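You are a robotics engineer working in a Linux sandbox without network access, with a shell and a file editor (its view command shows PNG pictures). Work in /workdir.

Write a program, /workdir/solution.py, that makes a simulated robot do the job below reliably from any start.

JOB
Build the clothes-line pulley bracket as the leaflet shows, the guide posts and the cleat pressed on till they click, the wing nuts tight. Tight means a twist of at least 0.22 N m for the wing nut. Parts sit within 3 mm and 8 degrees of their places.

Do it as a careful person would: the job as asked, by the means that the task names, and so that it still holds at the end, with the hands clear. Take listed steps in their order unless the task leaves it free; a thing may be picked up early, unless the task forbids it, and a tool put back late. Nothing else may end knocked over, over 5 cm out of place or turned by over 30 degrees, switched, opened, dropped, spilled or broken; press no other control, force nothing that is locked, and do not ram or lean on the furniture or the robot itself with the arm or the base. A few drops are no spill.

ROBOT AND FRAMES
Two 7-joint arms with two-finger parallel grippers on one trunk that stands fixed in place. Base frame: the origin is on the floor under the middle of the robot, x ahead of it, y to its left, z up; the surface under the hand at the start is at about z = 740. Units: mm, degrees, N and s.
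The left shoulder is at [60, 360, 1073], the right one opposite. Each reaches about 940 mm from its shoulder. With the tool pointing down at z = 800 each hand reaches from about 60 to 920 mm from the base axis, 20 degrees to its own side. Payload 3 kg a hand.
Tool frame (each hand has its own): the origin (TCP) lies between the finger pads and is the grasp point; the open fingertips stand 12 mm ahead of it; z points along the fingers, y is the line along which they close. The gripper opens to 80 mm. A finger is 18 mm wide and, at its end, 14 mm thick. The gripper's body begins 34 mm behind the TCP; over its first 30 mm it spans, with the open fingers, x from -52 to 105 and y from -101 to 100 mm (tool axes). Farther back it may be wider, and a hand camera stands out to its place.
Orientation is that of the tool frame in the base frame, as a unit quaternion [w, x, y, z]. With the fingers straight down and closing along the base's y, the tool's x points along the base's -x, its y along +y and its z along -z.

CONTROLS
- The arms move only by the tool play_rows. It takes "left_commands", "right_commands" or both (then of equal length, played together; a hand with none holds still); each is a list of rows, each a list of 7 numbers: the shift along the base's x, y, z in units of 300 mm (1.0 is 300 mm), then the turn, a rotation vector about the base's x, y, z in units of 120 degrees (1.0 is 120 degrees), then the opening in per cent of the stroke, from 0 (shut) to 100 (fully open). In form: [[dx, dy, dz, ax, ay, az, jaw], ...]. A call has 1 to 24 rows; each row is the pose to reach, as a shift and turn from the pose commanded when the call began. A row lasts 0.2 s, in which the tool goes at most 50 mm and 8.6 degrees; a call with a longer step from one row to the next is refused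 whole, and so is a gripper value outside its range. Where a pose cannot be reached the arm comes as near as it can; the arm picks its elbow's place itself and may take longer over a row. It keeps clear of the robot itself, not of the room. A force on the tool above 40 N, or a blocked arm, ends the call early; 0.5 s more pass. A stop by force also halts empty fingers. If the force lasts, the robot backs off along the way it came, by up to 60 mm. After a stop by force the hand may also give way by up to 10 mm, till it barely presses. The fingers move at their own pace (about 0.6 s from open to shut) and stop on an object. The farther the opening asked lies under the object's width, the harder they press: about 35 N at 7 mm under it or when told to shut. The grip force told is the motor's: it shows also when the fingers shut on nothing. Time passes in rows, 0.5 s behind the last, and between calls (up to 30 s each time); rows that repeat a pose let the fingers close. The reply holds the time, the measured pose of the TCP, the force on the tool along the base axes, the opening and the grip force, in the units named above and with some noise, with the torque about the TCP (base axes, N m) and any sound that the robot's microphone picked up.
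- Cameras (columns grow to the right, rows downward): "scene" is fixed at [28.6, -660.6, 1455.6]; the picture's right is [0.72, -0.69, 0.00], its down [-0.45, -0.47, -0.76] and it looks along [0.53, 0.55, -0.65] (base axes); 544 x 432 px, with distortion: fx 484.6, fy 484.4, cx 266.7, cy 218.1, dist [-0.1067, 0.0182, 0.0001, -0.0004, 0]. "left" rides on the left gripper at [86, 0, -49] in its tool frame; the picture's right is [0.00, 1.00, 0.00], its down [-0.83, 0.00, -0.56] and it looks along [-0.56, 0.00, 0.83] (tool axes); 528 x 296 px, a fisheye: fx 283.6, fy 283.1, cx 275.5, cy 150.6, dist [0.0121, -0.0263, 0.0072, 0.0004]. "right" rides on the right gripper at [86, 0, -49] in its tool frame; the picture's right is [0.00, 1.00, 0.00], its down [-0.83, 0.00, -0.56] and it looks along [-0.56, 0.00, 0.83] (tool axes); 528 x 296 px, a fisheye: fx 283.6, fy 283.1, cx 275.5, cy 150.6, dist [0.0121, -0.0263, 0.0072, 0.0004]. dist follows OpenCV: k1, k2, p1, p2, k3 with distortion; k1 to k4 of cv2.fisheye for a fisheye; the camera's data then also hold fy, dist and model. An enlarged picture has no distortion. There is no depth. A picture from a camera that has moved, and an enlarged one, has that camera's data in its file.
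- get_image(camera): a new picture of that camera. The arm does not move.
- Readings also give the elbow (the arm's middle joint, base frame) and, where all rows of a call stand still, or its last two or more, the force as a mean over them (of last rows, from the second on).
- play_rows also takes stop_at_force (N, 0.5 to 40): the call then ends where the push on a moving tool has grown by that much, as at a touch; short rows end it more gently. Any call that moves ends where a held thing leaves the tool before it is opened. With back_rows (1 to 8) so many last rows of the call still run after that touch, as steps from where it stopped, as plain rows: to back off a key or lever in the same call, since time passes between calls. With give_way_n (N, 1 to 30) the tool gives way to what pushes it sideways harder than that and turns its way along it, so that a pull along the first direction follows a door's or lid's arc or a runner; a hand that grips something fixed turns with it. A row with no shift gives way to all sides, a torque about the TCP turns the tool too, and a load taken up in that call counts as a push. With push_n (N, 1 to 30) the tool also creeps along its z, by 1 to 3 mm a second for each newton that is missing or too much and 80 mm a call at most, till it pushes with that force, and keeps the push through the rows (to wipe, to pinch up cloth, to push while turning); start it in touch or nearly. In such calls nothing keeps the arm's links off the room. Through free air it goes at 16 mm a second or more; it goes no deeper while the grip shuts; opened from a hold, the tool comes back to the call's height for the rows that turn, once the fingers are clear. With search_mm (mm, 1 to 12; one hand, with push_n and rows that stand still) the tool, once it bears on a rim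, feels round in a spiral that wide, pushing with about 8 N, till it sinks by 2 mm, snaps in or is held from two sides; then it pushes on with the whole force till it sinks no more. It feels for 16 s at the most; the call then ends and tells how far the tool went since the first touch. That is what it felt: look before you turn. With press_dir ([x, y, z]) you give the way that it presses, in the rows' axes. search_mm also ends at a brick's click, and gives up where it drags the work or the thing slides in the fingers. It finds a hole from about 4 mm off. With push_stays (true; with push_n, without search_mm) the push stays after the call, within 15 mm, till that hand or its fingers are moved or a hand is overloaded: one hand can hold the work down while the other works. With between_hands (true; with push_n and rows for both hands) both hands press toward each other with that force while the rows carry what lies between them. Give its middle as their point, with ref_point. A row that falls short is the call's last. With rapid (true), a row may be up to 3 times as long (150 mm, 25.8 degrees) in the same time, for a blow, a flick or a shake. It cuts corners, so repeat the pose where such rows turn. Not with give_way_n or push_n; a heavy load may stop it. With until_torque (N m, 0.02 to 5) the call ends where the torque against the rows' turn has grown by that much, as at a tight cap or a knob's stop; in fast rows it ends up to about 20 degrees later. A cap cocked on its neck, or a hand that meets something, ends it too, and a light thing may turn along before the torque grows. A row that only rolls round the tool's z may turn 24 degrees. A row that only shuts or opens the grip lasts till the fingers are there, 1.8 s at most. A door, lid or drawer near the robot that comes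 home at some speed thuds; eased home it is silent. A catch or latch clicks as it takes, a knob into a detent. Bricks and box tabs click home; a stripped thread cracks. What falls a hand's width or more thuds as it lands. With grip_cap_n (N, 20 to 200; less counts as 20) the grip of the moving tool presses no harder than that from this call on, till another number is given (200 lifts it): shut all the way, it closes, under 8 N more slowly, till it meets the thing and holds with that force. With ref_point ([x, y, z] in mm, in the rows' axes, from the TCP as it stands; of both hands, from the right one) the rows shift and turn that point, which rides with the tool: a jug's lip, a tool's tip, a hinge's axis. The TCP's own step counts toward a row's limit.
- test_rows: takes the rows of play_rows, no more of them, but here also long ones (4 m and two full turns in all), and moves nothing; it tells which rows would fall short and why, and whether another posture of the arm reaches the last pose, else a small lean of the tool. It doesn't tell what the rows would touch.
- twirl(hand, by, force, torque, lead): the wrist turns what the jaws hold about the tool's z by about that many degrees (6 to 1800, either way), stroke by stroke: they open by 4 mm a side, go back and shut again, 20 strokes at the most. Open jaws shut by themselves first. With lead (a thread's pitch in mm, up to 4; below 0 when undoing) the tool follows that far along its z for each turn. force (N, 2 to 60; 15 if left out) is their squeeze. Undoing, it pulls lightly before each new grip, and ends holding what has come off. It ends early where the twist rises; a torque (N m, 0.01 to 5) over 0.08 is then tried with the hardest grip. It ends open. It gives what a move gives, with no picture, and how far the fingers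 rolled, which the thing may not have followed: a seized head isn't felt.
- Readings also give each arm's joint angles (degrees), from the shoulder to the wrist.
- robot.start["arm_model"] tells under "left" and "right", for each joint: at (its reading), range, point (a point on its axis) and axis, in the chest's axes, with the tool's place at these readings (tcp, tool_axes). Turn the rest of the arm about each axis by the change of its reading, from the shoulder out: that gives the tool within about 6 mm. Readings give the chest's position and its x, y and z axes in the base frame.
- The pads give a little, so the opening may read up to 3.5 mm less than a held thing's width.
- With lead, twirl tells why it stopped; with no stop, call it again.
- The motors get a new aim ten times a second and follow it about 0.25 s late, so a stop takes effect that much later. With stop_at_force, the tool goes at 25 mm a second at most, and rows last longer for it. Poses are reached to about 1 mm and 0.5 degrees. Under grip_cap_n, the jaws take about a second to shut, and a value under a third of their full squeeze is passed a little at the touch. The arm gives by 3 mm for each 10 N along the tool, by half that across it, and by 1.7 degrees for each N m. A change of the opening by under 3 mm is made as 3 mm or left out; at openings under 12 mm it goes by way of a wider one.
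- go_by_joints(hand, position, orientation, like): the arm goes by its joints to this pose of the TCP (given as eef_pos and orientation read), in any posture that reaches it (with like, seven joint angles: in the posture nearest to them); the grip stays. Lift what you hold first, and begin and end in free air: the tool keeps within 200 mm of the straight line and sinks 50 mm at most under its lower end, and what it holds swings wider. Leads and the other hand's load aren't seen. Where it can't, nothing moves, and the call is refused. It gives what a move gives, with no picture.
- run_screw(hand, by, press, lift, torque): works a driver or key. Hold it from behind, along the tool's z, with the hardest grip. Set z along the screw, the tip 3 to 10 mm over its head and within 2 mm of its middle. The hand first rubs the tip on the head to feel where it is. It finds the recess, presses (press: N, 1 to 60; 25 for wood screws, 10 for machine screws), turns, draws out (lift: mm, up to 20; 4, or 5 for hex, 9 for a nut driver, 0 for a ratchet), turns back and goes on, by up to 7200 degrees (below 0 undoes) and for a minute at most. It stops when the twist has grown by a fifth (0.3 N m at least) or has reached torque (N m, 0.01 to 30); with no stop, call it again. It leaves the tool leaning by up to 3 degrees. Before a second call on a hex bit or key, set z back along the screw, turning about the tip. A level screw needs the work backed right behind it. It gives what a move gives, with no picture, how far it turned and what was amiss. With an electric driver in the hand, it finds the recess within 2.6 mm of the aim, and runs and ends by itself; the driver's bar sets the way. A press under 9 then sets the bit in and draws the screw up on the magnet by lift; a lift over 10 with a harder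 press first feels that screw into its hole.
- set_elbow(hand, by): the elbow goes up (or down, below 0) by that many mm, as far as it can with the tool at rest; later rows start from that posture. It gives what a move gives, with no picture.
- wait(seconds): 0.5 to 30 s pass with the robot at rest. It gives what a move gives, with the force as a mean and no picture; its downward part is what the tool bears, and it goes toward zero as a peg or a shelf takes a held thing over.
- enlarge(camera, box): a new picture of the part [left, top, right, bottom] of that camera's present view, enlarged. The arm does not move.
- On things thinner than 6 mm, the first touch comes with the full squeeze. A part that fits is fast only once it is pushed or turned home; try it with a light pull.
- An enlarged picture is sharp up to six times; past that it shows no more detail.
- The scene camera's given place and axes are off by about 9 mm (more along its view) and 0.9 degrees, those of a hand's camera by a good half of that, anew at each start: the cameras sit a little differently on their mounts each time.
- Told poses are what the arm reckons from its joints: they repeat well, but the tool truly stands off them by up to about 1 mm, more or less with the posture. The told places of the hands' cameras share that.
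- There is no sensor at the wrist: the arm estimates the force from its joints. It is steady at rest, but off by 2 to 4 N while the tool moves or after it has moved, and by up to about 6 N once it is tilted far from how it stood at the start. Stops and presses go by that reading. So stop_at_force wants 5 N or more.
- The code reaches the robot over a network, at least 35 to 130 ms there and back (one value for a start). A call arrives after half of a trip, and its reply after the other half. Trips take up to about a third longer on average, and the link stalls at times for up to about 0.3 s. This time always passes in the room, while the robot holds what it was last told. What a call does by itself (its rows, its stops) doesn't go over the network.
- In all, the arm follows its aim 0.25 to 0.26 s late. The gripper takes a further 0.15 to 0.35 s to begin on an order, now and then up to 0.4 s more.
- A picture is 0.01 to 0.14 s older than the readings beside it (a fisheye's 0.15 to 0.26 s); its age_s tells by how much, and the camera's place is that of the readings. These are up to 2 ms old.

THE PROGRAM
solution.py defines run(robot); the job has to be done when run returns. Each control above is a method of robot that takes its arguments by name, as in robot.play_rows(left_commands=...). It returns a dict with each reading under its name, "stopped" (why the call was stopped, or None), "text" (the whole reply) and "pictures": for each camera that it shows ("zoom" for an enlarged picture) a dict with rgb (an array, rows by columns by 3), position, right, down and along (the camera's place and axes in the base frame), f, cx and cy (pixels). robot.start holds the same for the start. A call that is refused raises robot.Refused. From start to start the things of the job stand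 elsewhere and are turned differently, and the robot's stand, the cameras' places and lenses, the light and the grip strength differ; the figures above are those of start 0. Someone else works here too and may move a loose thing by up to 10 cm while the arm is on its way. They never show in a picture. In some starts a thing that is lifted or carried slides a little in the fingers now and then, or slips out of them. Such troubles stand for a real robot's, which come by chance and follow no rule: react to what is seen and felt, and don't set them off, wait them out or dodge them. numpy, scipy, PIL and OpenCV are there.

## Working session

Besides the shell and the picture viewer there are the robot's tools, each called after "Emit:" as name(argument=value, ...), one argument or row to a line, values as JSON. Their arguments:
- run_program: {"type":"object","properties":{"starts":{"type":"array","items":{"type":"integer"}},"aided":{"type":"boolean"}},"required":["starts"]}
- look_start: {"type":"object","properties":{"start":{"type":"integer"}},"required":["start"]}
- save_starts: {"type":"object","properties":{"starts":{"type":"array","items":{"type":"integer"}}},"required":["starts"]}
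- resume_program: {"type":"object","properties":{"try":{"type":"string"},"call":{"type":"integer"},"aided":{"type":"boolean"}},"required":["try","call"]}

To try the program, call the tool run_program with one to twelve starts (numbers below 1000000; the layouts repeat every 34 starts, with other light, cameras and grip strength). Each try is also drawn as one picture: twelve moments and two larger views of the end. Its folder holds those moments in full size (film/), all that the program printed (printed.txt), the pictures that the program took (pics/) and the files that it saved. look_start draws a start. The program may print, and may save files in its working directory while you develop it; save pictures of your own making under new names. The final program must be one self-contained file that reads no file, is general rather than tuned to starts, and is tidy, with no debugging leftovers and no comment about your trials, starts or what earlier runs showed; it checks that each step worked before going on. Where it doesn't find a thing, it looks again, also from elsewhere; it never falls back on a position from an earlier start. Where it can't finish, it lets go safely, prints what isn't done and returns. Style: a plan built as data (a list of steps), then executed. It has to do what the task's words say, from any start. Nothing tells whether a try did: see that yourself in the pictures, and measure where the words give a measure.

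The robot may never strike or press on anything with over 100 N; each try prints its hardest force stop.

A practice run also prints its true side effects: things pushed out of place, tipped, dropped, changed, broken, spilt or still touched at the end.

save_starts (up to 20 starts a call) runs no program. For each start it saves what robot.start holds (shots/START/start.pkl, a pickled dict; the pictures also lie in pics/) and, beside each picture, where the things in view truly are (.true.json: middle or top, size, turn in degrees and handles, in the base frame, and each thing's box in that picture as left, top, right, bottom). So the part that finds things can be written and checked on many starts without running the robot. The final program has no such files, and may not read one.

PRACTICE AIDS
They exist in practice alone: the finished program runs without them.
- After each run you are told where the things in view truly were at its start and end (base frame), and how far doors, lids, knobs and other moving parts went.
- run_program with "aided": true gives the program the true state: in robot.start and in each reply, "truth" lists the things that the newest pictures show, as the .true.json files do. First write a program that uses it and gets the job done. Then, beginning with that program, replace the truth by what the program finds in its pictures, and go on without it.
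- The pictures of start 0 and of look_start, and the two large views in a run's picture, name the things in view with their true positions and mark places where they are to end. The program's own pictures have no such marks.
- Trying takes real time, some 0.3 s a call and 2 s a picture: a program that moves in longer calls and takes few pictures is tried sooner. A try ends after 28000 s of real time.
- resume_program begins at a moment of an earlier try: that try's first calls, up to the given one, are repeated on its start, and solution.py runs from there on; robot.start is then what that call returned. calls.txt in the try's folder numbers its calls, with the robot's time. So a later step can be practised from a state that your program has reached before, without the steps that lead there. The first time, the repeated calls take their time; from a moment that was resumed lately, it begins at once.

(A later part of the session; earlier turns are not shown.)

Emit:
run_program(
  starts=[136,138,139,140,147,148,150,151,153,157,160,164],
)

```text
start 136: the program ran to its end; ended at 2341 s after 1679 calls; force stops 1, the hardest at 46 N; side effects: none; picture: runs/035_start136/film.png
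truly, at the start (base frame, mm): pulley bracket arm middle [492.0, -14.0, 771.0], turned -93.0 degrees; keeper bar middle [619.0, 44.0, 758.0], turned -106.0 degrees; flanged bush middle [405.0, -185.0, 751.0], turned -95.0 degrees; line pulley middle [723.0, 162.0, 748.0], turned 140.0 degrees; flanged bush middle [624.0, -189.0, 751.0], turned -86.0 degrees; line pulley middle [337.0, 192.0, 748.0], turned 87.0 degrees; flanged bush middle [797.0, -433.0, 751.0], turned -66.0 degrees; line pulley middle [653.0, 336.0, 748.0], turned -107.0 degrees; flanged bush middle [391.0, -375.0, 751.0], turned -71.0 degrees; line pulley middle [873.0, 294.0, 748.0], turned 84.0 degrees; wing nut middle [663.0, -358.0, 748.0], turned 154.0 degrees; wing nut middle [665.0, -151.0, 748.0], turned -180.0 degrees; wing nut middle [712.0, -240.0, 748.0], turned 169.0 degrees; wing nut middle [527.0, -379.0, 748.0], turned 92.0 degrees; guide post middle [459.0, 269.0, 747.0], turned -34.0 degrees; guide post middle [768.0, 360.0, 747.0], turned 127.0 degrees
truly, at the end (base frame, mm): pulley bracket arm middle [491.0, -12.0, 771.0], turned -95.0 degrees; keeper bar middle [491.0, -13.0, 786.0], turned -95.0 degrees; flanged bush middle [502.0, 107.0, 771.0], turned -127.0 degrees; line pulley middle [495.0, 28.0, 771.0], turned 126.0 degrees; flanged bush middle [494.0, 28.0, 771.0], turned -47.0 degrees; line pulley middle [502.0, 108.0, 771.0], turned 101.0 degrees; flanged bush middle [481.0, -132.0, 771.0], turned -28.0 degrees; line pulley middle [488.0, -52.0, 771.0], turned 164.0 degrees; flanged bush middle [487.0, -52.0, 771.0], turned -40.0 degrees; line pulley middle [481.0, -132.0, 771.0], turned 39.0 degrees; wing nut middle [480.0, -132.0, 800.0], turned 38.0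 degrees; wing nut middle [502.0, 107.0, 800.0], turned -121.0 degrees; wing nut middle [495.0, 27.0, 800.0], turned -122.0 degrees; wing nut middle [487.0, -52.0, 800.0], turned -137.0 degrees; guide post middle [498.0, 67.0, 771.0], turned -48.0 degrees; guide post middle [491.0, -13.0, 771.0], turned -145.0 degrees
post at 0 mm: the fingers did not get the post
pulley at 40 mm: the pulley would not go on
nut at 120 mm: the nut slipped out
nut at 120 mm: the nut slipped out
The pulley bracket is built.
1679 2341.2

start 138: the program ran to its end; ended at 1909 s after 1376 calls; force stops 0; side effects: none; picture: runs/035_start138/film.png
truly, at the start (base frame, mm): pulley bracket arm middle [541.0, -72.0, 771.0], turned -87.0 degrees; keeper bar middle [661.0, -22.0, 758.0], turned -91.0 degrees; flanged bush middle [616.0, -339.0, 751.0], turned -158.0 degrees; line pulley middle [481.0, 234.0, 748.0], turned -110.0 degrees; flanged bush middle [402.0, -344.0, 751.0], turned -144.0 degrees; line pulley middle [592.0, 263.0, 748.0], turned 67.0 degrees; flanged bush middle [754.0, 31.0, 751.0], turned 94.0 degrees; line pulley middle [556.0, 383.0, 748.0], turned 118.0 degrees; flanged bush middle [680.0, -320.0, 751.0], turned 14.0 degrees; line pulley middle [849.0, 237.0, 748.0], turned -106.0 degrees; wing nut middle [756.0, -382.0, 748.0], turned 177.0 degrees; wing nut middle [851.0, -326.0, 748.0], turned 73.0 degrees; wing nut middle [746.0, -29.0, 748.0], turned 24.0 degrees; wing nut middle [671.0, -414.0, 748.0], turned -23.0 degrees; guide post middle [607.0, 198.0, 747.0], turned 169.0 degrees; guide post middle [736.0, 310.0, 747.0], turned -114.0 degrees
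truly, at the end (base frame, mm): pulley bracket arm middle [539.0, -77.0, 771.0], turned -88.0 degrees; keeper bar middle [539.0, -78.0, 786.0], turned -88.0 degrees; flanged bush middle [538.0, -38.0, 771.0], turned -102.0 degrees; line pulley middle [536.0, 42.0, 771.0], turned -91.0 degrees; line pulley middle [538.0, -38.0, 771.0], turned 6.0 degrees; flanged bush middle [536.0, 42.0, 771.0], turned 64.0 degrees; line pulley middle [543.0, -197.0, 771.0], turned 43.0 degrees; flanged bush middle [541.0, -117.0, 771.0], turned 77.0 degrees; line pulley middle [541.0, -117.0, 771.0], turned -121.0 degrees; wing nut middle [541.0, -118.0, 800.0], turned 42.0 degrees; wing nut middle [543.0, -198.0, 800.0], turned 33.0 degrees; wing nut middle [536.0, 42.0, 800.0], turned -108.0 degrees; wing nut middle [538.0, -38.0, 800.0], turned 49.0 degrees; guide post middle [537.0, 2.0, 771.0], turned -136.0 degrees; guide post middle [539.0, -78.0, 771.0], turned -147.0 degrees; guide post middle [542.0, -158.0, 771.0], turned -75.0 degrees
The pulley bracket is built.
1376 1908.9

start 139: the program ran to its end; ended at 2214 s after 1621 calls; force stops 0; side effects: none; picture: runs/035_start139/film.png
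truly, at the start (base frame, mm): pulley bracket arm middle [475.0, 138.0, 771.0], turned 94.0 degrees; keeper bar middle [618.0, 110.0, 758.0], turned -105.0 degrees; flanged bush middle [522.0, -150.0, 751.0], turned 107.0 degrees; line pulley middle [827.0, 445.0, 748.0], turned -147.0 degrees; flanged bush middle [759.0, -139.0, 751.0], turned -21.0 degrees; line pulley middle [617.0, 482.0, 748.0], turned -148.0 degrees; flanged bush middle [699.0, 53.0, 751.0], turned -85.0 degrees; line pulley middle [634.0, 333.0, 748.0], turned -165.0 degrees; flanged bush middle [477.0, -174.0, 751.0], turned -174.0 degrees; line pulley middle [427.0, 423.0, 748.0], turned 40.0 degrees; wing nut middle [856.0, -140.0, 748.0], turned -87.0 degrees; wing nut middle [663.0, -129.0, 748.0], turned -145.0 degrees; wing nut middle [579.0, -115.0, 748.0], turned 152.0 degrees; wing nut middle [709.0, -19.0, 748.0], turned 29.0 degrees; guide post middle [542.0, 567.0, 747.0], turned -34.0 degrees; guide post middle [713.0, 312.0, 747.0], turned -28.0 degrees
truly, at the end (base frame, mm): pulley bracket arm middle [484.0, 139.0, 771.0], turned 93.0 degrees; keeper bar middle [485.0, 140.0, 786.0], turned -87.0 degrees; flanged bush middle [491.0, 20.0, 771.0], turned 97.0 degrees; line pulley middle [478.0, 261.0, 771.0], turned 137.0 degrees; flanged bush middle [478.0, 260.0, 771.0], turned 23.0 degrees; line pulley middle [482.0, 181.0, 771.0], turned 121.0 degrees; flanged bush middle [487.0, 100.0, 771.0], turned -115.0 degrees; line pulley middle [491.0, 21.0, 771.0], turned 118.0 degrees; flanged bush middle [482.0, 180.0, 771.0], turned -174.0 degrees; line pulley middle [487.0, 101.0, 771.0], turned -55.0 degrees; wing nut middle [478.0, 260.0, 800.0], turned 70.0 degrees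; wing nut middle [482.0, 180.0, 800.0], turned -122.0 degrees; wing nut middle [491.0, 20.0, 800.0], turned -126.0 degrees; wing nut middle [487.0, 100.0, 800.0], turned 60.0 degrees; guide post middle [484.0, 140.0, 771.0], turned -135.0 degrees; guide post middle [489.0, 60.0, 771.0], turned -91.0 degrees
bar at 0 mm: the bar slipped out
nut at 120 mm: the fingers did not get the nut
The pulley bracket is built.
1621 2213.8

start 140: the program ran to its end; ended at 2032 s after 1431 calls; force stops 0; side effects: none; picture: runs/035_start140/film.png
truly, at the start (base frame, mm): pulley bracket arm middle [595.0, 1.0, 771.0], turned -90.0 degrees; keeper bar middle [685.0, -6.0, 758.0], turned -90.0 degrees; flanged bush middle [845.0, -285.0, 751.0], turned -155.0 degrees; line pulley middle [374.0, 147.0, 748.0], turned -141.0 degrees; flanged bush middle [758.0, -367.0, 751.0], turned 142.0 degrees; line pulley middle [756.0, 134.0, 748.0], turned 133.0 degrees; flanged bush middle [413.0, -88.0, 751.0], turned -145.0 degrees; line pulley middle [756.0, 350.0, 748.0], turned -21.0 degrees; flanged bush middle [787.0, -153.0, 751.0], turned 41.0 degrees; line pulley middle [634.0, 261.0, 748.0], turned 29.0 degrees; wing nut middle [664.0, -346.0, 748.0], turned 18.0 degrees; wing nut middle [510.0, -413.0, 748.0], turned 156.0 degrees; wing nut middle [762.0, -35.0, 748.0], turned -151.0 degrees; wing nut middle [586.0, -297.0, 748.0], turned 30.0 degrees; guide post middle [442.0, 234.0, 747.0], turned -109.0 degrees; guide post middle [844.0, 251.0, 747.0], turned 56.0 degrees
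truly, at the end (base frame, mm): pulley bracket arm middle [598.0, -2.0, 771.0], turned -91.0 degrees; keeper bar middle [597.0, -3.0, 786.0], turned -91.0 degrees; flanged bush middle [598.0, 38.0, 771.0], turned -127.0 degrees; line pulley middle [597.0, -44.0, 771.0], turned 152.0 degrees; flanged bush middle [597.0, -43.0, 771.0], turned -152.0 degrees; line pulley middle [599.0, 37.0, 771.0], turned 73.0 degrees; flanged bush middle [596.0, -123.0, 771.0], turned -151.0 degrees; line pulley middle [596.0, -123.0, 771.0], turned -97.0 degrees; flanged bush middle [600.0, 117.0, 771.0], turned 78.0 degrees; line pulley middle [599.0, 117.0, 771.0], turned -137.0 degrees; wing nut middle [597.0, -43.0, 800.0], turned 71.0 degrees; wing nut middle [596.0, -123.0, 800.0], turned 41.0 degrees; wing nut middle [600.0, 117.0, 800.0], turned -100.0 degrees; wing nut middle [599.0, 37.0, 800.0], turned 52.0 degrees; guide post middle [598.0, -3.0, 771.0], turned -30.0 degrees; guide post middle [596.0, -83.0, 771.0], turned -107.0 degrees
bush at 120 mm: the fingers did not get the bush
The pulley bracket is built.
1431 2032.4

start 147: the program ran to its end; ended at 1065 s after 830 calls; force stops 4, the hardest at 47 N; side effects: none; picture: runs/035_start147/film.png
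truly, at the start (base frame, mm): pulley bracket arm middle [645.0, 1.0, 771.0], turned -90.0 degrees; keeper bar middle [748.0, -10.0, 758.0], turned -91.0 degrees; flanged bush middle [742.0, -222.0, 751.0], turned -4.0 degrees; line pulley middle [593.0, 336.0, 748.0], turned 122.0 degrees; flanged bush middle [878.0, -275.0, 751.0], turned -100.0 degrees; line pulley middle [846.0, 270.0, 748.0], turned -128.0 degrees; flanged bush middle [520.0, -371.0, 751.0], turned 41.0 degrees; line pulley middle [941.0, 419.0, 748.0], turned 147.0 degrees; flanged bush middle [729.0, -303.0, 751.0], turned -42.0 degrees; line pulley middle [827.0, 28.0, 748.0], turned 67.0 degrees; wing nut middle [802.0, -341.0, 748.0], turned -38.0 degrees; wing nut middle [502.0, -82.0, 748.0], turned 154.0 degrees; wing nut middle [655.0, -236.0, 748.0], turned 161.0 degrees; wing nut middle [749.0, -362.0, 748.0], turned -71.0 degrees; guide post middle [836.0, 206.0, 747.0], turned -86.0 degrees; guide post middle [546.0, 87.0, 747.0], turned -100.0 degrees
truly, at the end (base frame, mm): pulley bracket arm middle [645.0, 0.0, 771.0], turned -90.0 degrees; keeper bar middle [748.0, -10.0, 758.0], turned -91.0 degrees; flanged bush middle [645.0, 119.0, 771.0], turned 23.0 degrees; line pulley middle [645.0, 39.0, 771.0], turned 54.0 degrees; flanged bush middle [645.0, -41.0, 771.0], turned -71.0 degrees; line pulley middle [644.0, -41.0, 771.0], turned 157.0 degrees; flanged bush middle [645.0, 39.0, 771.0], turned 84.0 degrees; line pulley middle [941.0, 419.0, 748.0], turned 147.0 degrees; flanged bush middle [645.0, -121.0, 771.0], turned -42.0 degrees; line pulley middle [645.0, 119.0, 771.0], turned 23.0 degrees; wing nut middle [802.0, -341.0, 748.0], turned -38.0 degrees;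 wing nut middle [502.0, -82.0, 748.0], turned 154.0 degrees; wing nut middle [655.0, -236.0, 748.0], turned 161.0 degrees; wing nut middle [749.0, -362.0, 748.0], turned -71.0 degrees; guide post middle [645.0, -81.0, 771.0], turned -105.0 degrees; guide post middle [645.0, -1.0, 771.0], turned -148.0 degrees
post at -80 mm: the post has not clicked home
post at 0 mm: the post sits badly in the fingers
post at 0 mm: the post has not clicked home
pulley at 120 mm: no hand can take the pulley
pulley at 120 mm: no hand can take the pulley
pulley at 120 mm: no hand can take the pulley
pulley at 120 mm: no hand can take the pulley
pulley at 120 mm: no hand can take the pulley
pulley at 120 mm: no hand can take the pulley
pulley at 120 mm: no hand can take the pulley
pulley at 120 mm: no hand can take the pulley
Not done: pulley at 120 mm, bar at 0 mm, nut at -120 mm, nut at -40 mm, nut at 40 mm, nut at 120 mm, cleat at 176 mm
830 1064.8

start 148: the program ran to its end; ended at 1819 s after 1371 calls; force stops 1, the hardest at 48 N; side effects: none; picture: runs/035_start148/film.png
truly, at the start (base frame, mm): pulley bracket arm middle [591.0, -31.0, 771.0], turned -94.0 degrees; keeper bar middle [702.0, 19.0, 758.0], turned -90.0 degrees; flanged bush middle [366.0, -126.0, 751.0], turned -52.0 degrees; line pulley middle [771.0, 272.0, 748.0], turned 20.0 degrees; flanged bush middle [639.0, -385.0, 751.0], turned -77.0 degrees; line pulley middle [732.0, 363.0, 748.0], turned 179.0 degrees; flanged bush middle [804.0, -27.0, 751.0], turned -107.0 degrees; line pulley middle [809.0, 414.0, 748.0], turned 66.0 degrees; flanged bush middle [521.0, -339.0, 751.0], turned -124.0 degrees; line pulley middle [514.0, 220.0, 748.0], turned 76.0 degrees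; wing nut middle [814.0, -321.0, 748.0], turned 179.0 degrees; wing nut middle [898.0, -390.0, 748.0], turned -90.0 degrees; wing nut middle [765.0, -263.0, 748.0], turned 56.0 degrees; wing nut middle [719.0, -185.0, 748.0], turned -8.0 degrees; guide post middle [760.0, -108.0, 747.0], turned 175.0 degrees; guide post middle [579.0, 204.0, 747.0], turned 116.0 degrees
truly, at the end (base frame, mm): pulley bracket arm middle [591.0, -34.0, 771.0], turned -94.0 degrees; keeper bar middle [590.0, -36.0, 786.0], turned -95.0 degrees; flanged bush middle [593.0, 4.0, 771.0], turned -53.0 degrees; line pulley middle [593.0, 4.0, 771.0], turned -55.0 degrees; flanged bush middle [581.0, -155.0, 771.0], turned -108.0 degrees; line pulley middle [587.0, -76.0, 771.0], turned 89.0 degrees; flanged bush middle [600.0, 84.0, 771.0], turned -107.0 degrees; line pulley middle [581.0, -155.0, 771.0], turned -24.0 degrees; flanged bush middle [587.0, -75.0, 771.0], turned -79.0 degrees; line pulley middle [600.0, 84.0, 771.0], turned 15.0 degrees; wing nut middle [587.0, -75.0, 800.0], turned 45.0 degrees; wing nut middle [994.0, -406.0, 747.0], turned -95.0 degrees; wing nut middle [594.0, 5.0, 800.0], turned 47.0 degrees; wing nut middle [600.0, 84.0, 800.0], turned -114.0 degrees; guide post middle [591.0, -35.0, 771.0], turned -105.0 degrees; guide post middle [597.0, 45.0, 771.0], turned -105.0 degrees
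nut at 120 mm: the fingers did not get the nut
nut at 120 mm: no hand can take the nut
nut at 120 mm: no hand can take the nut
nut at 120 mm: no hand can take the nut
nut at 120 mm: no hand can take the nut
nut at 120 mm: no hand can take the nut
nut at 120 mm: no hand can take the nut
nut at 120 mm: no hand can take the nut
Not done: nut at 120 mm, cleat at 176 mm
1371 1819.1

start 150: the program ran to its end; ended at 1995 s after 1409 calls; force stops 1, the hardest at 43 N; side effects: none; picture: runs/035_start150/film.png
truly, at the start (base frame, mm): pulley bracket arm middle [448.0, 294.0, 771.0], turned -84.0 degrees; keeper bar middle [700.0, 100.0, 758.0], turned -90.0 degrees; flanged bush middle [696.0, -89.0, 751.0], turned -28.0 degrees; line pulley middle [774.0, 160.0, 748.0], turned 100.0 degrees; flanged bush middle [751.0, -87.0, 751.0], turned -112.0 degrees; line pulley middle [729.0, 514.0, 748.0], turned -86.0 degrees; flanged bush middle [480.0, -215.0, 751.0], turned 12.0 degrees; line pulley middle [577.0, 153.0, 748.0], turned 127.0 degrees; flanged bush middle [606.0, 7.0, 751.0], turned -122.0 degrees; line pulley middle [672.0, 320.0, 748.0], turned -5.0 degrees; wing nut middle [813.0, 23.0, 748.0], turned -110.0 degrees; wing nut middle [641.0, -66.0, 748.0], turned 172.0 degrees; wing nut middle [713.0, -186.0, 748.0], turned -116.0 degrees; wing nut middle [787.0, 84.0, 748.0], turned 16.0 degrees; guide post middle [856.0, 360.0, 747.0], turned -122.0 degrees; guide post middle [727.0, 400.0, 747.0], turned -52.0 degrees
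truly, at the end (base frame, mm): pulley bracket arm middle [444.0, 294.0, 771.0], turned -84.0 degrees; keeper bar middle [444.0, 293.0, 786.0], turned -85.0 degrees; flanged bush middle [440.0, 332.0, 771.0], turned 17.0 degrees; line pulley middle [448.0, 253.0, 771.0], turned 38.0 degrees; flanged bush middle [448.0, 253.0, 771.0], turned -66.0 degrees; line pulley middle [456.0, 173.0, 771.0], turned -176.0 degrees; flanged bush middle [456.0, 173.0, 771.0], turned 58.0 degrees; line pulley middle [440.0, 332.0, 771.0], turned 82.0 degrees; flanged bush middle [432.0, 412.0, 771.0], turned -137.0 degrees; line pulley middle [432.0, 412.0, 771.0], turned -85.0 degrees; wing nut middle [448.0, 253.0, 800.0], turned -114.0 degrees; wing nut middle [440.0, 332.0, 800.0], turned -177.0 degrees; wing nut middle [456.0, 173.0, 800.0], turned 64.0 degrees; wing nut middle [433.0, 412.0, 800.0], turned -63.0 degrees; guide post middle [452.0, 213.0, 771.0], turned 63.0 degrees; guide post middle [444.0, 293.0, 771.0], turned -89.0 degrees
post at 80 mm: the post slipped out
The pulley bracket is built.
1409 1994.5

start 151: the program ran to its end; ended at 2116 s after 1525 calls; force stops 4, the hardest at 53 N; side effects: none; picture: runs/035_start151/film.png
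truly, at the start (base frame, mm): pulley bracket arm middle [420.0, 70.0, 771.0], turned 77.0 degrees; keeper bar middle [658.0, 60.0, 758.0], turned -86.0 degrees; flanged bush middle [750.0, 114.0, 751.0], turned -137.0 degrees; line pulley middle [646.0, 247.0, 748.0], turned -174.0 degrees; flanged bush middle [482.0, -292.0, 751.0], turned 150.0 degrees; line pulley middle [569.0, 202.0, 748.0], turned 162.0 degrees; flanged bush middle [581.0, -274.0, 751.0], turned 178.0 degrees; line pulley middle [415.0, 416.0, 748.0], turned -56.0 degrees; flanged bush middle [527.0, -220.0, 751.0], turned 64.0 degrees; line pulley middle [650.0, 466.0, 748.0], turned -146.0 degrees; wing nut middle [635.0, -282.0, 748.0], turned 39.0 degrees; wing nut middle [571.0, 9.0, 748.0], turned -24.0 degrees; wing nut middle [672.0, -168.0, 748.0], turned 141.0 degrees; wing nut middle [739.0, -288.0, 748.0], turned -167.0 degrees; guide post middle [611.0, 347.0, 747.0], turned 64.0 degrees; guide post middle [552.0, 58.0, 747.0], turned -49.0 degrees
truly, at the end (base frame, mm): pulley bracket arm middle [420.0, 71.0, 771.0], turned 77.0 degrees; keeper bar middle [421.0, 73.0, 786.0], turned -103.0 degrees; flanged bush middle [430.0, 112.0, 771.0], turned 180.0 degrees; line pulley middle [411.0, 33.0, 771.0], turned 132.0 degrees; flanged bush middle [412.0, 34.0, 771.0], turned -177.0 degrees; line pulley middle [394.0, -44.0, 771.0], turned 84.0 degrees; flanged bush middle [448.0, 190.0, 771.0], turned -138.0 degrees; line pulley middle [429.0, 112.0, 771.0], turned -162.0 degrees; flanged bush middle [394.0, -44.0, 771.0], turned 49.0 degrees; line pulley middle [447.0, 190.0, 771.0], turned 108.0 degrees; wing nut middle [430.0, 111.0, 800.0], turned 65.0 degrees;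 wing nut middle [394.0, -45.0, 800.0], turned -126.0 degrees; wing nut middle [412.0, 33.0, 800.0], turned 63.0 degrees; wing nut middle [447.0, 189.0, 800.0], turned 73.0 degrees; guide post middle [438.0, 150.0, 771.0], turned -170.0 degrees; guide post middle [403.0, -6.0, 771.0], turned 0.0 degrees
post at 80 mm: the post has not clicked home
The pulley bracket is built.
1525 2116.2

start 153: the program ran to its end; ended at 2169 s after 1546 calls; force stops 0; side effects: none; picture: runs/035_start153/film.png
truly, at the start (base frame, mm): pulley bracket arm middle [489.0, -57.0, 771.0], turned 93.0 degrees; keeper bar middle [603.0, 24.0, 758.0], turned -93.0 degrees; flanged bush middle [687.0, -320.0, 751.0], turned -79.0 degrees; line pulley middle [715.0, 180.0, 748.0], turned 156.0 degrees; flanged bush middle [610.0, -352.0, 751.0], turned 150.0 degrees; line pulley middle [660.0, 319.0, 748.0], turned 36.0 degrees; flanged bush middle [361.0, -327.0, 751.0], turned 88.0 degrees; line pulley middle [509.0, 233.0, 748.0], turned -160.0 degrees; flanged bush middle [702.0, -227.0, 751.0], turned -11.0 degrees; line pulley middle [767.0, 301.0, 748.0], turned -92.0 degrees; wing nut middle [729.0, -147.0, 748.0], turned -79.0 degrees; wing nut middle [680.0, -53.0, 748.0], turned 17.0 degrees; wing nut middle [666.0, -110.0, 748.0], turned 124.0 degrees; wing nut middle [589.0, -217.0, 748.0], turned -47.0 degrees; guide post middle [867.0, 258.0, 747.0], turned -45.0 degrees; guide post middle [698.0, 81.0, 747.0], turned -139.0 degrees
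truly, at the end (base frame, mm): pulley bracket arm middle [491.0, -59.0, 771.0], turned 92.0 degrees; keeper bar middle [491.0, -58.0, 786.0], turned -89.0 degrees; flanged bush middle [488.0, 62.0, 771.0], turned 49.0 degrees; line pulley middle [492.0, -98.0, 771.0], turned 94.0 degrees; flanged bush middle [492.0, -98.0, 771.0], turned -155.0 degrees; line pulley middle [491.0, -18.0, 771.0], turned -36.0 degrees; flanged bush middle [494.0, -178.0, 771.0], turned 102.0 degrees; line pulley middle [494.0, -178.0, 771.0], turned 144.0 degrees; flanged bush middle [490.0, -18.0, 771.0], turned 32.0 degrees; line pulley middle [488.0, 62.0, 771.0], turned -174.0 degrees; wing nut middle [488.0, 62.0, 800.0], turned 66.0 degrees; wing nut middle [492.0, -98.0, 800.0], turned -136.0 degrees; wing nut middle [490.0, -18.0, 800.0], turned -128.0 degrees; wing nut middle [494.0, -178.0, 800.0], turned -122.0 degrees; guide post middle [489.0, 22.0, 771.0], turned -32.0 degrees; guide post middle [493.0, -138.0, 771.0], turned -151.0 degrees
bush at 40 mm: the bush slipped out
nut at -40 mm: the fingers did not get the nut
cleat at 176 mm: the cleat slipped out
The pulley bracket is built.
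1546 2169.3

start 157: the program ran to its end; ended at 2064 s after 1528 calls; force stops 1, the hardest at 46 N; side effects: none; picture: runs/035_start157/film.png
truly, at the start (base frame, mm): pulley bracket arm middle [577.0, -72.0, 771.0], turned -86.0 degrees; keeper bar middle [682.0, -20.0, 758.0], turned -91.0 degrees; flanged bush middle [666.0, -375.0, 751.0], turned 56.0 degrees; line pulley middle [748.0, 223.0, 748.0], turned 46.0 degrees; flanged bush middle [759.0, -241.0, 751.0], turned -83.0 degrees; line pulley middle [761.0, -36.0, 748.0], turned 177.0 degrees; flanged bush middle [689.0, -224.0, 751.0], turned 132.0 degrees; line pulley middle [762.0, 346.0, 748.0], turned 1.0 degrees; flanged bush middle [445.0, -428.0, 751.0], turned 15.0 degrees; line pulley middle [871.0, 331.0, 748.0], turned 98.0 degrees; wing nut middle [771.0, -149.0, 748.0], turned -159.0 degrees; wing nut middle [575.0, -345.0, 748.0], turned -32.0 degrees; wing nut middle [732.0, -423.0, 748.0], turned -2.0 degrees; wing nut middle [826.0, -320.0, 748.0], turned -140.0 degrees; guide post middle [507.0, 159.0, 747.0], turned -176.0 degrees; guide post middle [695.0, 308.0, 747.0], turned 130.0 degrees
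truly, at the end (base frame, mm): pulley bracket arm middle [586.0, -71.0, 771.0], turned -90.0 degrees; keeper bar middle [586.0, -72.0, 786.0], turned -91.0 degrees; flanged bush middle [586.0, -32.0, 771.0], turned 123.0 degrees; line pulley middle [586.0, -32.0, 771.0], turned -18.0 degrees; flanged bush middle [585.0, -193.0, 771.0], turned -41.0 degrees; line pulley middle [587.0, 48.0, 771.0], turned -125.0 degrees; flanged bush middle [587.0, 48.0, 771.0], turned 173.0 degrees; line pulley middle [586.0, -112.0, 771.0], turned -122.0 degrees; line pulley middle [586.0, -193.0, 771.0], turned 20.0 degrees; wing nut middle [587.0, 48.0, 800.0], turned -108.0 degrees; wing nut middle [586.0, -32.0, 800.0], turned 42.0 degrees; wing nut middle [586.0, -112.0, 800.0], turned 22.0 degrees; wing nut middle [585.0, -192.0, 800.0], turned 25.0 degrees; guide post middle [586.0, 8.0, 771.0], turned -124.0 degrees; guide post middle [586.0, -152.0, 771.0], turned -62.0 degrees; guide post middle [586.0, -72.0, 771.0], turned 130.0 degrees
post at 80 mm: the fingers did not get the post
nut at 40 mm: no nut was found
The pulley bracket is built.
1528 2064.2

start 160: the program ran to its end; ended at 1912 s after 1418 calls; force stops 0; side effects: none; picture: runs/035_start160/film.png
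truly, at the start (base frame, mm): pulley bracket arm middle [506.0, 150.0, 771.0], turned 75.0 degrees; keeper bar middle [650.0, 91.0, 758.0], turned -91.0 degrees; flanged bush middle [726.0, 54.0, 751.0], turned 51.0 degrees; line pulley middle [424.0, 452.0, 748.0], turned -173.0 degrees; flanged bush middle [618.0, -135.0, 751.0], turned -139.0 degrees; line pulley middle [682.0, 286.0, 748.0], turned 5.0 degrees; flanged bush middle [569.0, -232.0, 751.0], turned 151.0 degrees; line pulley middle [717.0, 448.0, 748.0], turned -59.0 degrees; flanged bush middle [702.0, -145.0, 751.0], turned -144.0 degrees; line pulley middle [577.0, 480.0, 748.0], turned -134.0 degrees; wing nut middle [653.0, -219.0, 748.0], turned -166.0 degrees; wing nut middle [800.0, -224.0, 748.0], turned 69.0 degrees; wing nut middle [624.0, -91.0, 748.0], turned -172.0 degrees; wing nut middle [819.0, -291.0, 748.0], turned -14.0 degrees; guide post middle [694.0, 220.0, 747.0], turned 57.0 degrees; guide post middle [516.0, 389.0, 747.0], turned 60.0 degrees
truly, at the end (base frame, mm): pulley bracket arm middle [508.0, 148.0, 771.0], turned 74.0 degrees; keeper bar middle [508.0, 149.0, 786.0], turned -106.0 degrees; flanged bush middle [498.0, 111.0, 771.0], turned 3.0 degrees; line pulley middle [497.0, 111.0, 771.0], turned 81.0 degrees; flanged bush middle [476.0, 34.0, 771.0], turned -155.0 degrees; line pulley middle [476.0, 34.0, 771.0], turned -101.0 degrees; flanged bush middle [541.0, 265.0, 771.0], turned -180.0 degrees; line pulley middle [540.0, 264.0, 771.0], turned -150.0 degrees; flanged bush middle [519.0, 188.0, 771.0], turned -115.0 degrees; line pulley middle [518.0, 188.0, 771.0], turned 121.0 degrees; wing nut middle [497.0, 111.0, 800.0], turned 59.0 degrees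; wing nut middle [519.0, 188.0, 800.0], turned 64.0 degrees; wing nut middle [475.0, 34.0, 800.0], turned -127.0 degrees; wing nut middle [541.0, 265.0, 800.0], turned 63.0 degrees; guide post middle [486.0, 72.0, 771.0], turned -106.0 degrees; guide post middle [508.0, 149.0, 771.0], turned -90.0 degrees
The pulley bracket is built.
1418 1911.7

start 164: the program ran to its end; ended at 838 s after 635 calls; force stops 1, the hardest at 42 N; side effects: none; picture: runs/035_start164/film.png
truly, at the start (base frame, mm): pulley bracket arm middle [590.0, 182.0, 771.0], turned -88.0 degrees; keeper bar middle [700.0, 150.0, 758.0], turned -90.0 degrees; flanged bush middle [790.0, 80.0, 751.0], turned 117.0 degrees; line pulley middle [908.0, 517.0, 748.0], turned 157.0 degrees; flanged bush middle [485.0, 14.0, 751.0], turned 4.0 degrees; line pulley middle [794.0, 534.0, 748.0], turned 33.0 degrees; flanged bush middle [793.0, -21.0, 751.0], turned -38.0 degrees; line pulley middle [461.0, 437.0, 748.0], turned 85.0 degrees; flanged bush middle [648.0, -97.0, 751.0], turned 59.0 degrees; line pulley middle [714.0, 589.0, 748.0], turned 84.0 degrees; wing nut middle [916.0, -199.0, 748.0], turned -118.0 degrees; wing nut middle [843.0, -77.0, 748.0], turned 131.0 degrees; wing nut middle [593.0, -70.0, 748.0], turned 9.0 degrees; wing nut middle [724.0, -138.0, 748.0], turned -4.0 degrees; guide post middle [768.0, 282.0, 747.0], turned 72.0 degrees; guide post middle [608.0, 578.0, 747.0], turned -159.0 degrees
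truly, at the end (base frame, mm): pulley bracket arm middle [590.0, 180.0, 771.0], turned -88.0 degrees; keeper bar middle [700.0, 150.0, 758.0], turned -90.0 degrees; flanged bush middle [586.0, 299.0, 771.0], turned 85.0 degrees; line pulley middle [930.0, 533.0, 748.0], turned 159.0 degrees; flanged bush middle [589.0, 219.0, 771.0], turned 2.0 degrees; line pulley middle [589.0, 219.0, 771.0], turned -58.0 degrees; flanged bush middle [595.0, 59.0, 771.0], turned 5.0 degrees; line pulley middle [586.0, 300.0, 771.0], turned -5.0 degrees; flanged bush middle [592.0, 139.0, 771.0], turned 102.0 degrees; line pulley middle [592.0, 140.0, 771.0], turned -1.0 degrees; wing nut middle [916.0, -199.0, 748.0], turned -118.0 degrees; wing nut middle [843.0, -77.0, 748.0], turned 131.0 degrees; wing nut middle [593.0, -70.0, 748.0], turned 9.0 degrees; wing nut middle [724.0, -138.0, 748.0], turned -4.0 degrees; guide post middle [587.0, 259.0, 771.0], turned -135.0 degrees; guide post middle [593.0, 99.0, 771.0], turned -149.0 degrees
pulley at 120 mm: no pulley was found
pulley at 120 mm: no pulley was found
pulley at 120 mm: no pulley was found
pulley at 120 mm: no pulley was found
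pulley at 120 mm: no pulley was found
pulley at 120 mm: no pulley was found
pulley at 120 mm: the fingers did not get the pulley
pulley at 120 mm: no pulley was found
Not done: pulley at 120 mm, bar at 0 mm, nut at -120 mm, nut at -40 mm, nut at 40 mm, nut at 120 mm, cleat at 176 mm
635 838.4
```

```bash
cd /workdir; wc -l src/*; ls dev; ls runs | tail -15
```

```text
  168 src/10_geometry.py
  156 src/20_shapes.py
   35 src/25_plan.py
  205 src/30_vision.py
  251 src/35_finding.py
  173 src/40_arm.py
  302 src/50_world.py
  358 src/60_shop.py
  277 src/70_fitting.py
   27 src/80_run.py
 1952 total
Q11.pkl
a.png
b.png
b1.py
b10.py
b1x.py
b2.py
b3.py
b4.py
b5.py
b6.py
b7.py
b8.py
b9.py
ba.py
ba2.py
ba3.py
base0.py
c1.py
c2.py
c3.py
cal0L.npy
cal11.pkl
cal8.pkl
d2.py
d3.py
d4.py
d5.py
drift.py
dry.py
e1.py
ed.py
ends.py
exp1.py
exp10.py
exp11.py
exp2.py
exp3.py
exp4.py
exp5.py
exp6.py
exp7.py
exp8.py
exp9.py
exp9a.py
f1.py
f2.py
f3.py
k1.py
k2.py
kin0.py
leaf.png
lg.py
lib.py
lib0.py
log.py
m1.py
m2.py
meas.py
mk.sh
mont.py
nuts.py
o1.py
p1.py
pf.py
r11.py
res.py
s40.pkl
scenes0.png
scenes1.png
scenes2.png
show.py
slips.py
st.py
t1.py
t2.py
t3.py
t4.py
trace.py
truth.py
033_start12
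034_start12
034_start9
035_start136
035_start138
035_start139
035_start140
035_start147
035_start148
035_start150
035_start151
035_start153
035_start157
035_start160
035_start164
```

```bash
cd /workdir; cat src/50_world.py
```

```text
# ---------------------------------------------------------------- what stands where

class World:
    """The things on the table, and from them a map of heights that the hand has to stay above."""

    def __init__(self):
        self.grid = Grid(2.0)
        self.leaflet = self.bracket = self.rest = None
        self.berth = None       # where the bracket stood at first
        self.loose = []
        self.placed = None
        self.fitted = {}
        self.table = np.ones(self.grid.size, bool)
        self.clutter = np.zeros(self.grid.size, bool)
        self.bare = np.zeros(self.grid.size, bool)
        self.next_stands = {-1: math.inf, 1: math.inf}

    def things(self, without=None):
        """Shapes and poses of all that is known."""
        named = [("leaflet", self.leaflet), ("bracket", self.bracket), ("rest", self.rest),
                 *((step.name, self.bracket @ pose) for step, pose in self.fitted.items()),
                 *((part.name, part.pose) for part in self.loose if part is not without)]
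        return [(SHAPES[name], pose) for name, pose in named if pose is not None]

    def unsettled(self):
        """Where a part may be that is put on but not yet seen to be home."""
        step = self.placed
        if step is None or step.name == "nut":
            return []
        return [(SHAPES[step.name], raised(self.bracket @ step.seat, z)) for z in (0, min(8, step.entry - step.z))]

    def around(self, place, radius, without=None):
        """The known things that come within the radius of the place, and so may hide it."""
        def near(shape, pose):
            local = carry(inverse(pose), place)
            return length(local - np.clip(local, shape.corners.min(0), shape.corners.max(0))) < radius
        return [thing for thing in self.things(without) if near(*thing)]

    def read_table(self, views):
        """Finds the table's outline and what unknown things stand on it."""
        grid = self.grid
        wood, other = grid.tally(views, 0, self.things())
        plain = cv2.morphologyEx((wood > 0.5).astype(np.uint8), cv2.MORPH_OPEN, grid.disc(20))
        _, labels, stats, _ = cv2.connectedComponentsWithStats(plain)
        large = 1 + np.flatnonzero(stats[1:, cv2.CC_STAT_AREA] * grid.cell ** 2 > 150 ** 2)
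        if not len(large):
            raise Trouble("the table was not seen")
        outline = cv2.convexHull(cv2.findNonZero(np.isin(labels, large).astype(np.uint8)))
        table = cv2.fillConvexPoly(np.zeros(grid.size, np.uint8), outline, 1)
        strange = ((other > 0.5) & (wood < 0.5)).astype(np.uint8)
        self.table = table > 0
        self.clutter = cv2.morphologyEx(strange & cv2.erode(table, grid.disc(10)), cv2.MORPH_OPEN, grid.disc(4)) > 0
        for part in self.loose:
            self.clutter &= np.linalg.norm(grid.places - part.middle[:2], axis=2) > 55
        self.bare = cv2.erode(table, grid.disc(50)) > 0
        self.read_stands(wood > 0.5)

    def from_leaflet(self):
        """For each cell, how far it lies behind the leaflet's foot and how far to its side."""
        return np.moveaxis((self.grid.places - self.leaflet[:2, 3]) @ self.leaflet[:2, :2], -1, 0)

    def read_stands(self, wood):
        """Finds where other stands begin, in line with the leaflet: there is wood before them and none behind."""
        depth, across = self.from_leaflet()
        lanes = np.floor(across / 20)

        def wooden(near, far, least):
            cells = lanes[wood & (depth > near) & (depth < far)]
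            return {lane for lane, count in zip(*np.unique(cells, return_counts=True)) if count > least}

        taken = wooden(-120, -8, 0) - wooden(10, 60, 100)
        for border in (20 * lane for lane in taken if lane - 1 in taken and abs(lane) > 25):
            side = int(np.sign(border))
            self.next_stands[side] = min(self.next_stands[side], abs(border) - 45)

    def could_hold_part(self, place):
        """True on the table, but not behind the leaflet's face or amid unknown things."""
        local = carry(inverse(self.leaflet), place)
        rim = self.grid.index(place + ring(38, 0))
        return (self.table[self.grid.index(place)] and not (local[0] > 0 and abs(local[1]) < 213)
                and self.clutter[rim].mean() < 0.6)

    def heights(self, without=None, margin=4):
        grid = self.grid
        heights = np.where(self.clutter, 46, 0).astype(np.float32)
        for shape, pose in self.things(without):
            if shape is SHAPES["leaflet"]:
                continue
            for piece in shape.pieces:
                corners = carry(pose, piece)
                outline = cv2.convexHull(np.stack(grid.index(corners)[::-1], -1).astype(np.int32))
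                covered = cv2.fillConvexPoly(np.zeros(grid.size, np.uint8), outline, 1) > 0
                heights[covered] = np.maximum(heights[covered], corners[:, 2].max() - TABLE)
        if self.leaflet is not None:
            depth, across = self.from_leaflet()
            stand = (np.abs(across) < 211) | (across > self.next_stands[1]) | (-across > self.next_stands[-1])
            behind = stand & (depth > -2) & (depth < 200)
            heights[behind] = np.minimum(8 + 1.9 * depth[behind], 310)
        return Heights(grid, cv2.dilate(heights, grid.disc(margin)) + TABLE)


@dataclass
class Heights:
    grid: Grid
    tops: np.ndarray

    def gap(self, points):
        """How far the lowest of the points stays above the things; the bare table asks for less room."""
        tops = self.tops[self.grid.index(points)]
        return float((points[:, 2] - tops - np.where(tops > TABLE, 3, 0)).min())

    def hand_gap(self, pose, opening):
        return self.gap(carry(pose, hand_skin(round(opening))))

    def arm_gap(self, arm, joints, opening):
        pose, points, _ = arm.kinematics.forward(joints)
        forearm = [points[5] + share * (points[3] - points[5]) + ring(70, -50, sides=8) for share in (0, 0.3, 0.6)]
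        return min(self.hand_gap(pose, opening), self.gap(np.vstack(forearm)))

    @cached_property
    def widened(self):
        return Heights(self.grid, cv2.dilate(self.tops, self.grid.disc(6)))

    @cached_property
    def room(self):
        """For each cell, the distance to the nearest thing."""
        return self.grid.cell * cv2.distanceTransform((self.tops <= TABLE).astype(np.uint8), cv2.DIST_L2, 3)


# ---------------------------------------------------------------- choosing grips and places

CRUISE = TABLE + 150


@dataclass
class Reach:
    """A pose of a hand, with the postures at it and straight above it at cruising height."""
    arm: Arm
    pose: np.ndarray
    joints: np.ndarray
    above: np.ndarray
    cramped: bool = False

    @property
    def strain(self):
        return max(self.arm.kinematics.strain(joints) for joints in (self.joints, self.above)) + 25 * self.cramped


def cruising(pose):
    return raised(pose, max(0.0, CRUISE - pose[2, 3]))


def reach_for(arm, pose, opening, heights):
    """None unless the hand can come down to the pose without touching anything."""
    if heights.hand_gap(pose, opening) < 0:
        return None
    joints = arm.kinematics.posture(pose)
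    above = None if joints is None else arm.kinematics.solve(cruising(pose), joints, relax=False)
    if above is None or min(joints[3], above[3]) < 38 or max(abs(joints[2]), abs(above[2])) > 75:
        return None
    if heights.arm_gap(arm, joints, opening) < -0.5:
        return None
    return Reach(arm, pose, joints, above, heights.widened.hand_gap(pose, opening) < 0)


def easiest(options, enough=4):
    """Of (cost, Reach or None, ...) tuples in rising cost, the best among the first few that can be reached."""
    found = []
    for option in options:
        if option[1] is not None:
            found.append(option)
            if len(found) >= enough:
                break
    return min(found, key=lambda option: option[0] + option[1].strain, default=None)


@dataclass
class Grip:
    name: str
    pose: np.ndarray
    tilt: float
    slant: float
    width: float            # between the pads when they hold it as planned
    span: float             # the most that can be between them
    opening: int            # on the way down
    held: np.ndarray        # the part's pose in the tool's frame
    taken: np.ndarray       # the same when the fingers shut

    @property
    def cost(self):
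        return 0.3 * abs(self.tilt) + abs(self.slant) + (0.8 * abs(self.held[0, 3]) if self.name == "bar" else 0)


def grips_on(name, pose, tilts, slants=(0,)):
    """Every grip that meets the part squarely."""
    kind, lean = KINDS[name], lean_of(pose)
    waist = kind.waists[0 if lean < 45 else 1 if lean < 150 else 2]
    if not kind.round:
        closings = [(bearing(pose[:3, axis]), width, waist) for axis, width in enumerate(kind.widths[:2]) if width]
    elif 45 < lean < 135:
        closings = [(bearing(pose[:3, 2]) + 90, kind.widths[0], waist)]
    else:
        closings = [(angle, kind.widths[0], waist) for angle in range(0, 180, 15)]
    if 75 < lean < 105:
        closings.append((bearing(pose[:3, 2]), kind.widths[2], kind.widths[2] / 2))
    offsets = range(-32, 33, 8) if name == "bar" else [0]
    return [grip_at(name, pose, (x, 0, z), closing + side, tilt, slant, width, 15)
            for tilt in tilts for slant in slants for closing, width, z in closings
            for side in (-90, 90) for x in offsets]


def rough_grips_on(name, pose, tilts):
    """Tight grips from every side, good enough for carrying the part out of a corner."""
    middle = carry(inverse(pose), middle_of(name, pose))
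    grips = [grip_at(name, pose, middle, heading, tilt, 0, 0, 8) for tilt in tilts for heading in range(0, 360, 10)]
    return [grip for grip in grips if grip.opening < 75]


def slanted_grips_on(name, pose, tilts):
    """Grips that lean the hand's wide body away from something tall."""
    return grips_on(name, pose, tilts, (-20, -14, -8, 8, 14, 20))


def grip_at(name, pose, point, heading, tilt, slant, width, slack):
    tool = tool_pose(carry(pose, point), heading, tilt, slant) @ shift(z=-3)
    span = 2 * np.abs(carry(inverse(tool) @ pose, SHAPES[name].corners)[:, 1]).max()
    opening = round(span + slack)
    tool = raised(tool, max(0.0, floor_for(tilt, slant, opening) - tool[2, 3]))
    held = inverse(tool) @ pose
    return Grip(name, tool, tilt, slant, width, span, opening, held, held)


def turns_left(name, pose):
    """The quarter turns that the part is from standing upright."""
    lean = lean_of(pose)
    if name == "pulley":
        lean = min(lean, 180 - lean)
    return 0 if lean <= KINDS[name].steady + 1 else 1 if lean < 110 else 2


def awkward(arm, pose):
    """A quick guess at how hard the pose is for the arm."""
    wrist = place_of(pose) - 207 * pose[:3, 2] - arm.kinematics.shoulder
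    roll = abs(wrapped(bearing(pose[:3, 0]) - bearing(wrist) - 180))
    return 0.2 * max(0.0, length(wrist) - 650) + 0.08 * roll


def easiest_grip(arms, grips, heights, enough=6):
    """The (cost, Reach, Grip) that suits one of the arms best."""
    pairs = sorted(((awkward(arm, grip.pose) + grip.cost, arm, grip) for arm in arms for grip in grips),
                   key=lambda pair: pair[0])
    options = ((cost, reach_for(arm, grip.pose, grip.opening, heights), grip) for cost, arm, grip in pairs)
    return easiest(options, enough)


def stroke_start(reach, heights):
    """The same place with the wrist wound up for a clockwise stroke; None if the hand has no room to roll."""
    kinematics = reach.arm.kinematics
    sense = np.sign(kinematics.forward(reach.joints)[2][6, 2])
    for past_middle in (105, 90, 120):
        wound = (kinematics.low[6] + kinematics.high[6]) / 2 + sense * past_middle
        pose = reach.pose @ turn(z=sense * (reach.joints[6] - wound))
        if all(heights.hand_gap(pose @ turn(z=angle), 52) >= 0 for angle in range(-25, 230, 15)):
            return Reach(reach.arm, pose, np.r_[reach.joints[:6], wound], np.r_[reach.above[:6], wound])
    return None


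def setting_down(grip, tilt):
    """The tool's pose over the origin, heading 0, for letting go at that tilt; and how far the part then falls."""
    name, tool = grip.name, tool_pose((0, 0, 0), 0, tilt, grip.slant)
    part = tool @ grip.held
    tool = shift(*(place_of(on_table(name, part)) - place_of(part) - middle_of(name, part) * (1, 1, 0))) @ tool
    fall = max(0.0, floor_for(tilt, grip.slant, grip.opening) - tool[2, 3])
    return raised(tool, fall), fall


def tilt_for(grip, turns):
    """The tilt at which the part can be let go so many quarter turns (0 or 1) from upright, or None."""
    name, options = grip.name, []
    for tilt in range(-27, 61):
        tool, fall = setting_down(grip, tilt)
        lean = lean_of(tool @ grip.held)
        off = abs(lean - 90) if turns else min(lean, 180 - lean) if name == "pulley" else lean
        if off <= (25 if turns else KINDS[name].steady) and fall <= (9 if turns else 0.5):
            options.append((off + 2 * fall + 0.6 * max(0, tilt - 56), tilt))
    return min(options)[1] if options else None


def turning_grips(name, pose):
    """The grips with which the part can be brought a quarter turn nearer to upright."""
    turns = turns_left(name, pose)
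    tilts = ((), (-20, -27, -14), (55, 45, 20, 0))[turns]
    return [grip for grip in grips_on(name, pose, tilts) if tilt_for(grip, turns - 1) is not None]


def settled(name, pose):
    """The resting pose that the part falls into from this one."""
    poses = resting_poses(name, middle_of(name, pose), 5)
    axes = [2] if KINDS[name].round else [0, 2]
    return max(poses, key=lambda rest: rest[:3, 2] @ pose[:3, 2] + abs(rest[:3, axes[0]] @ pose[:3, axes[0]]))
```

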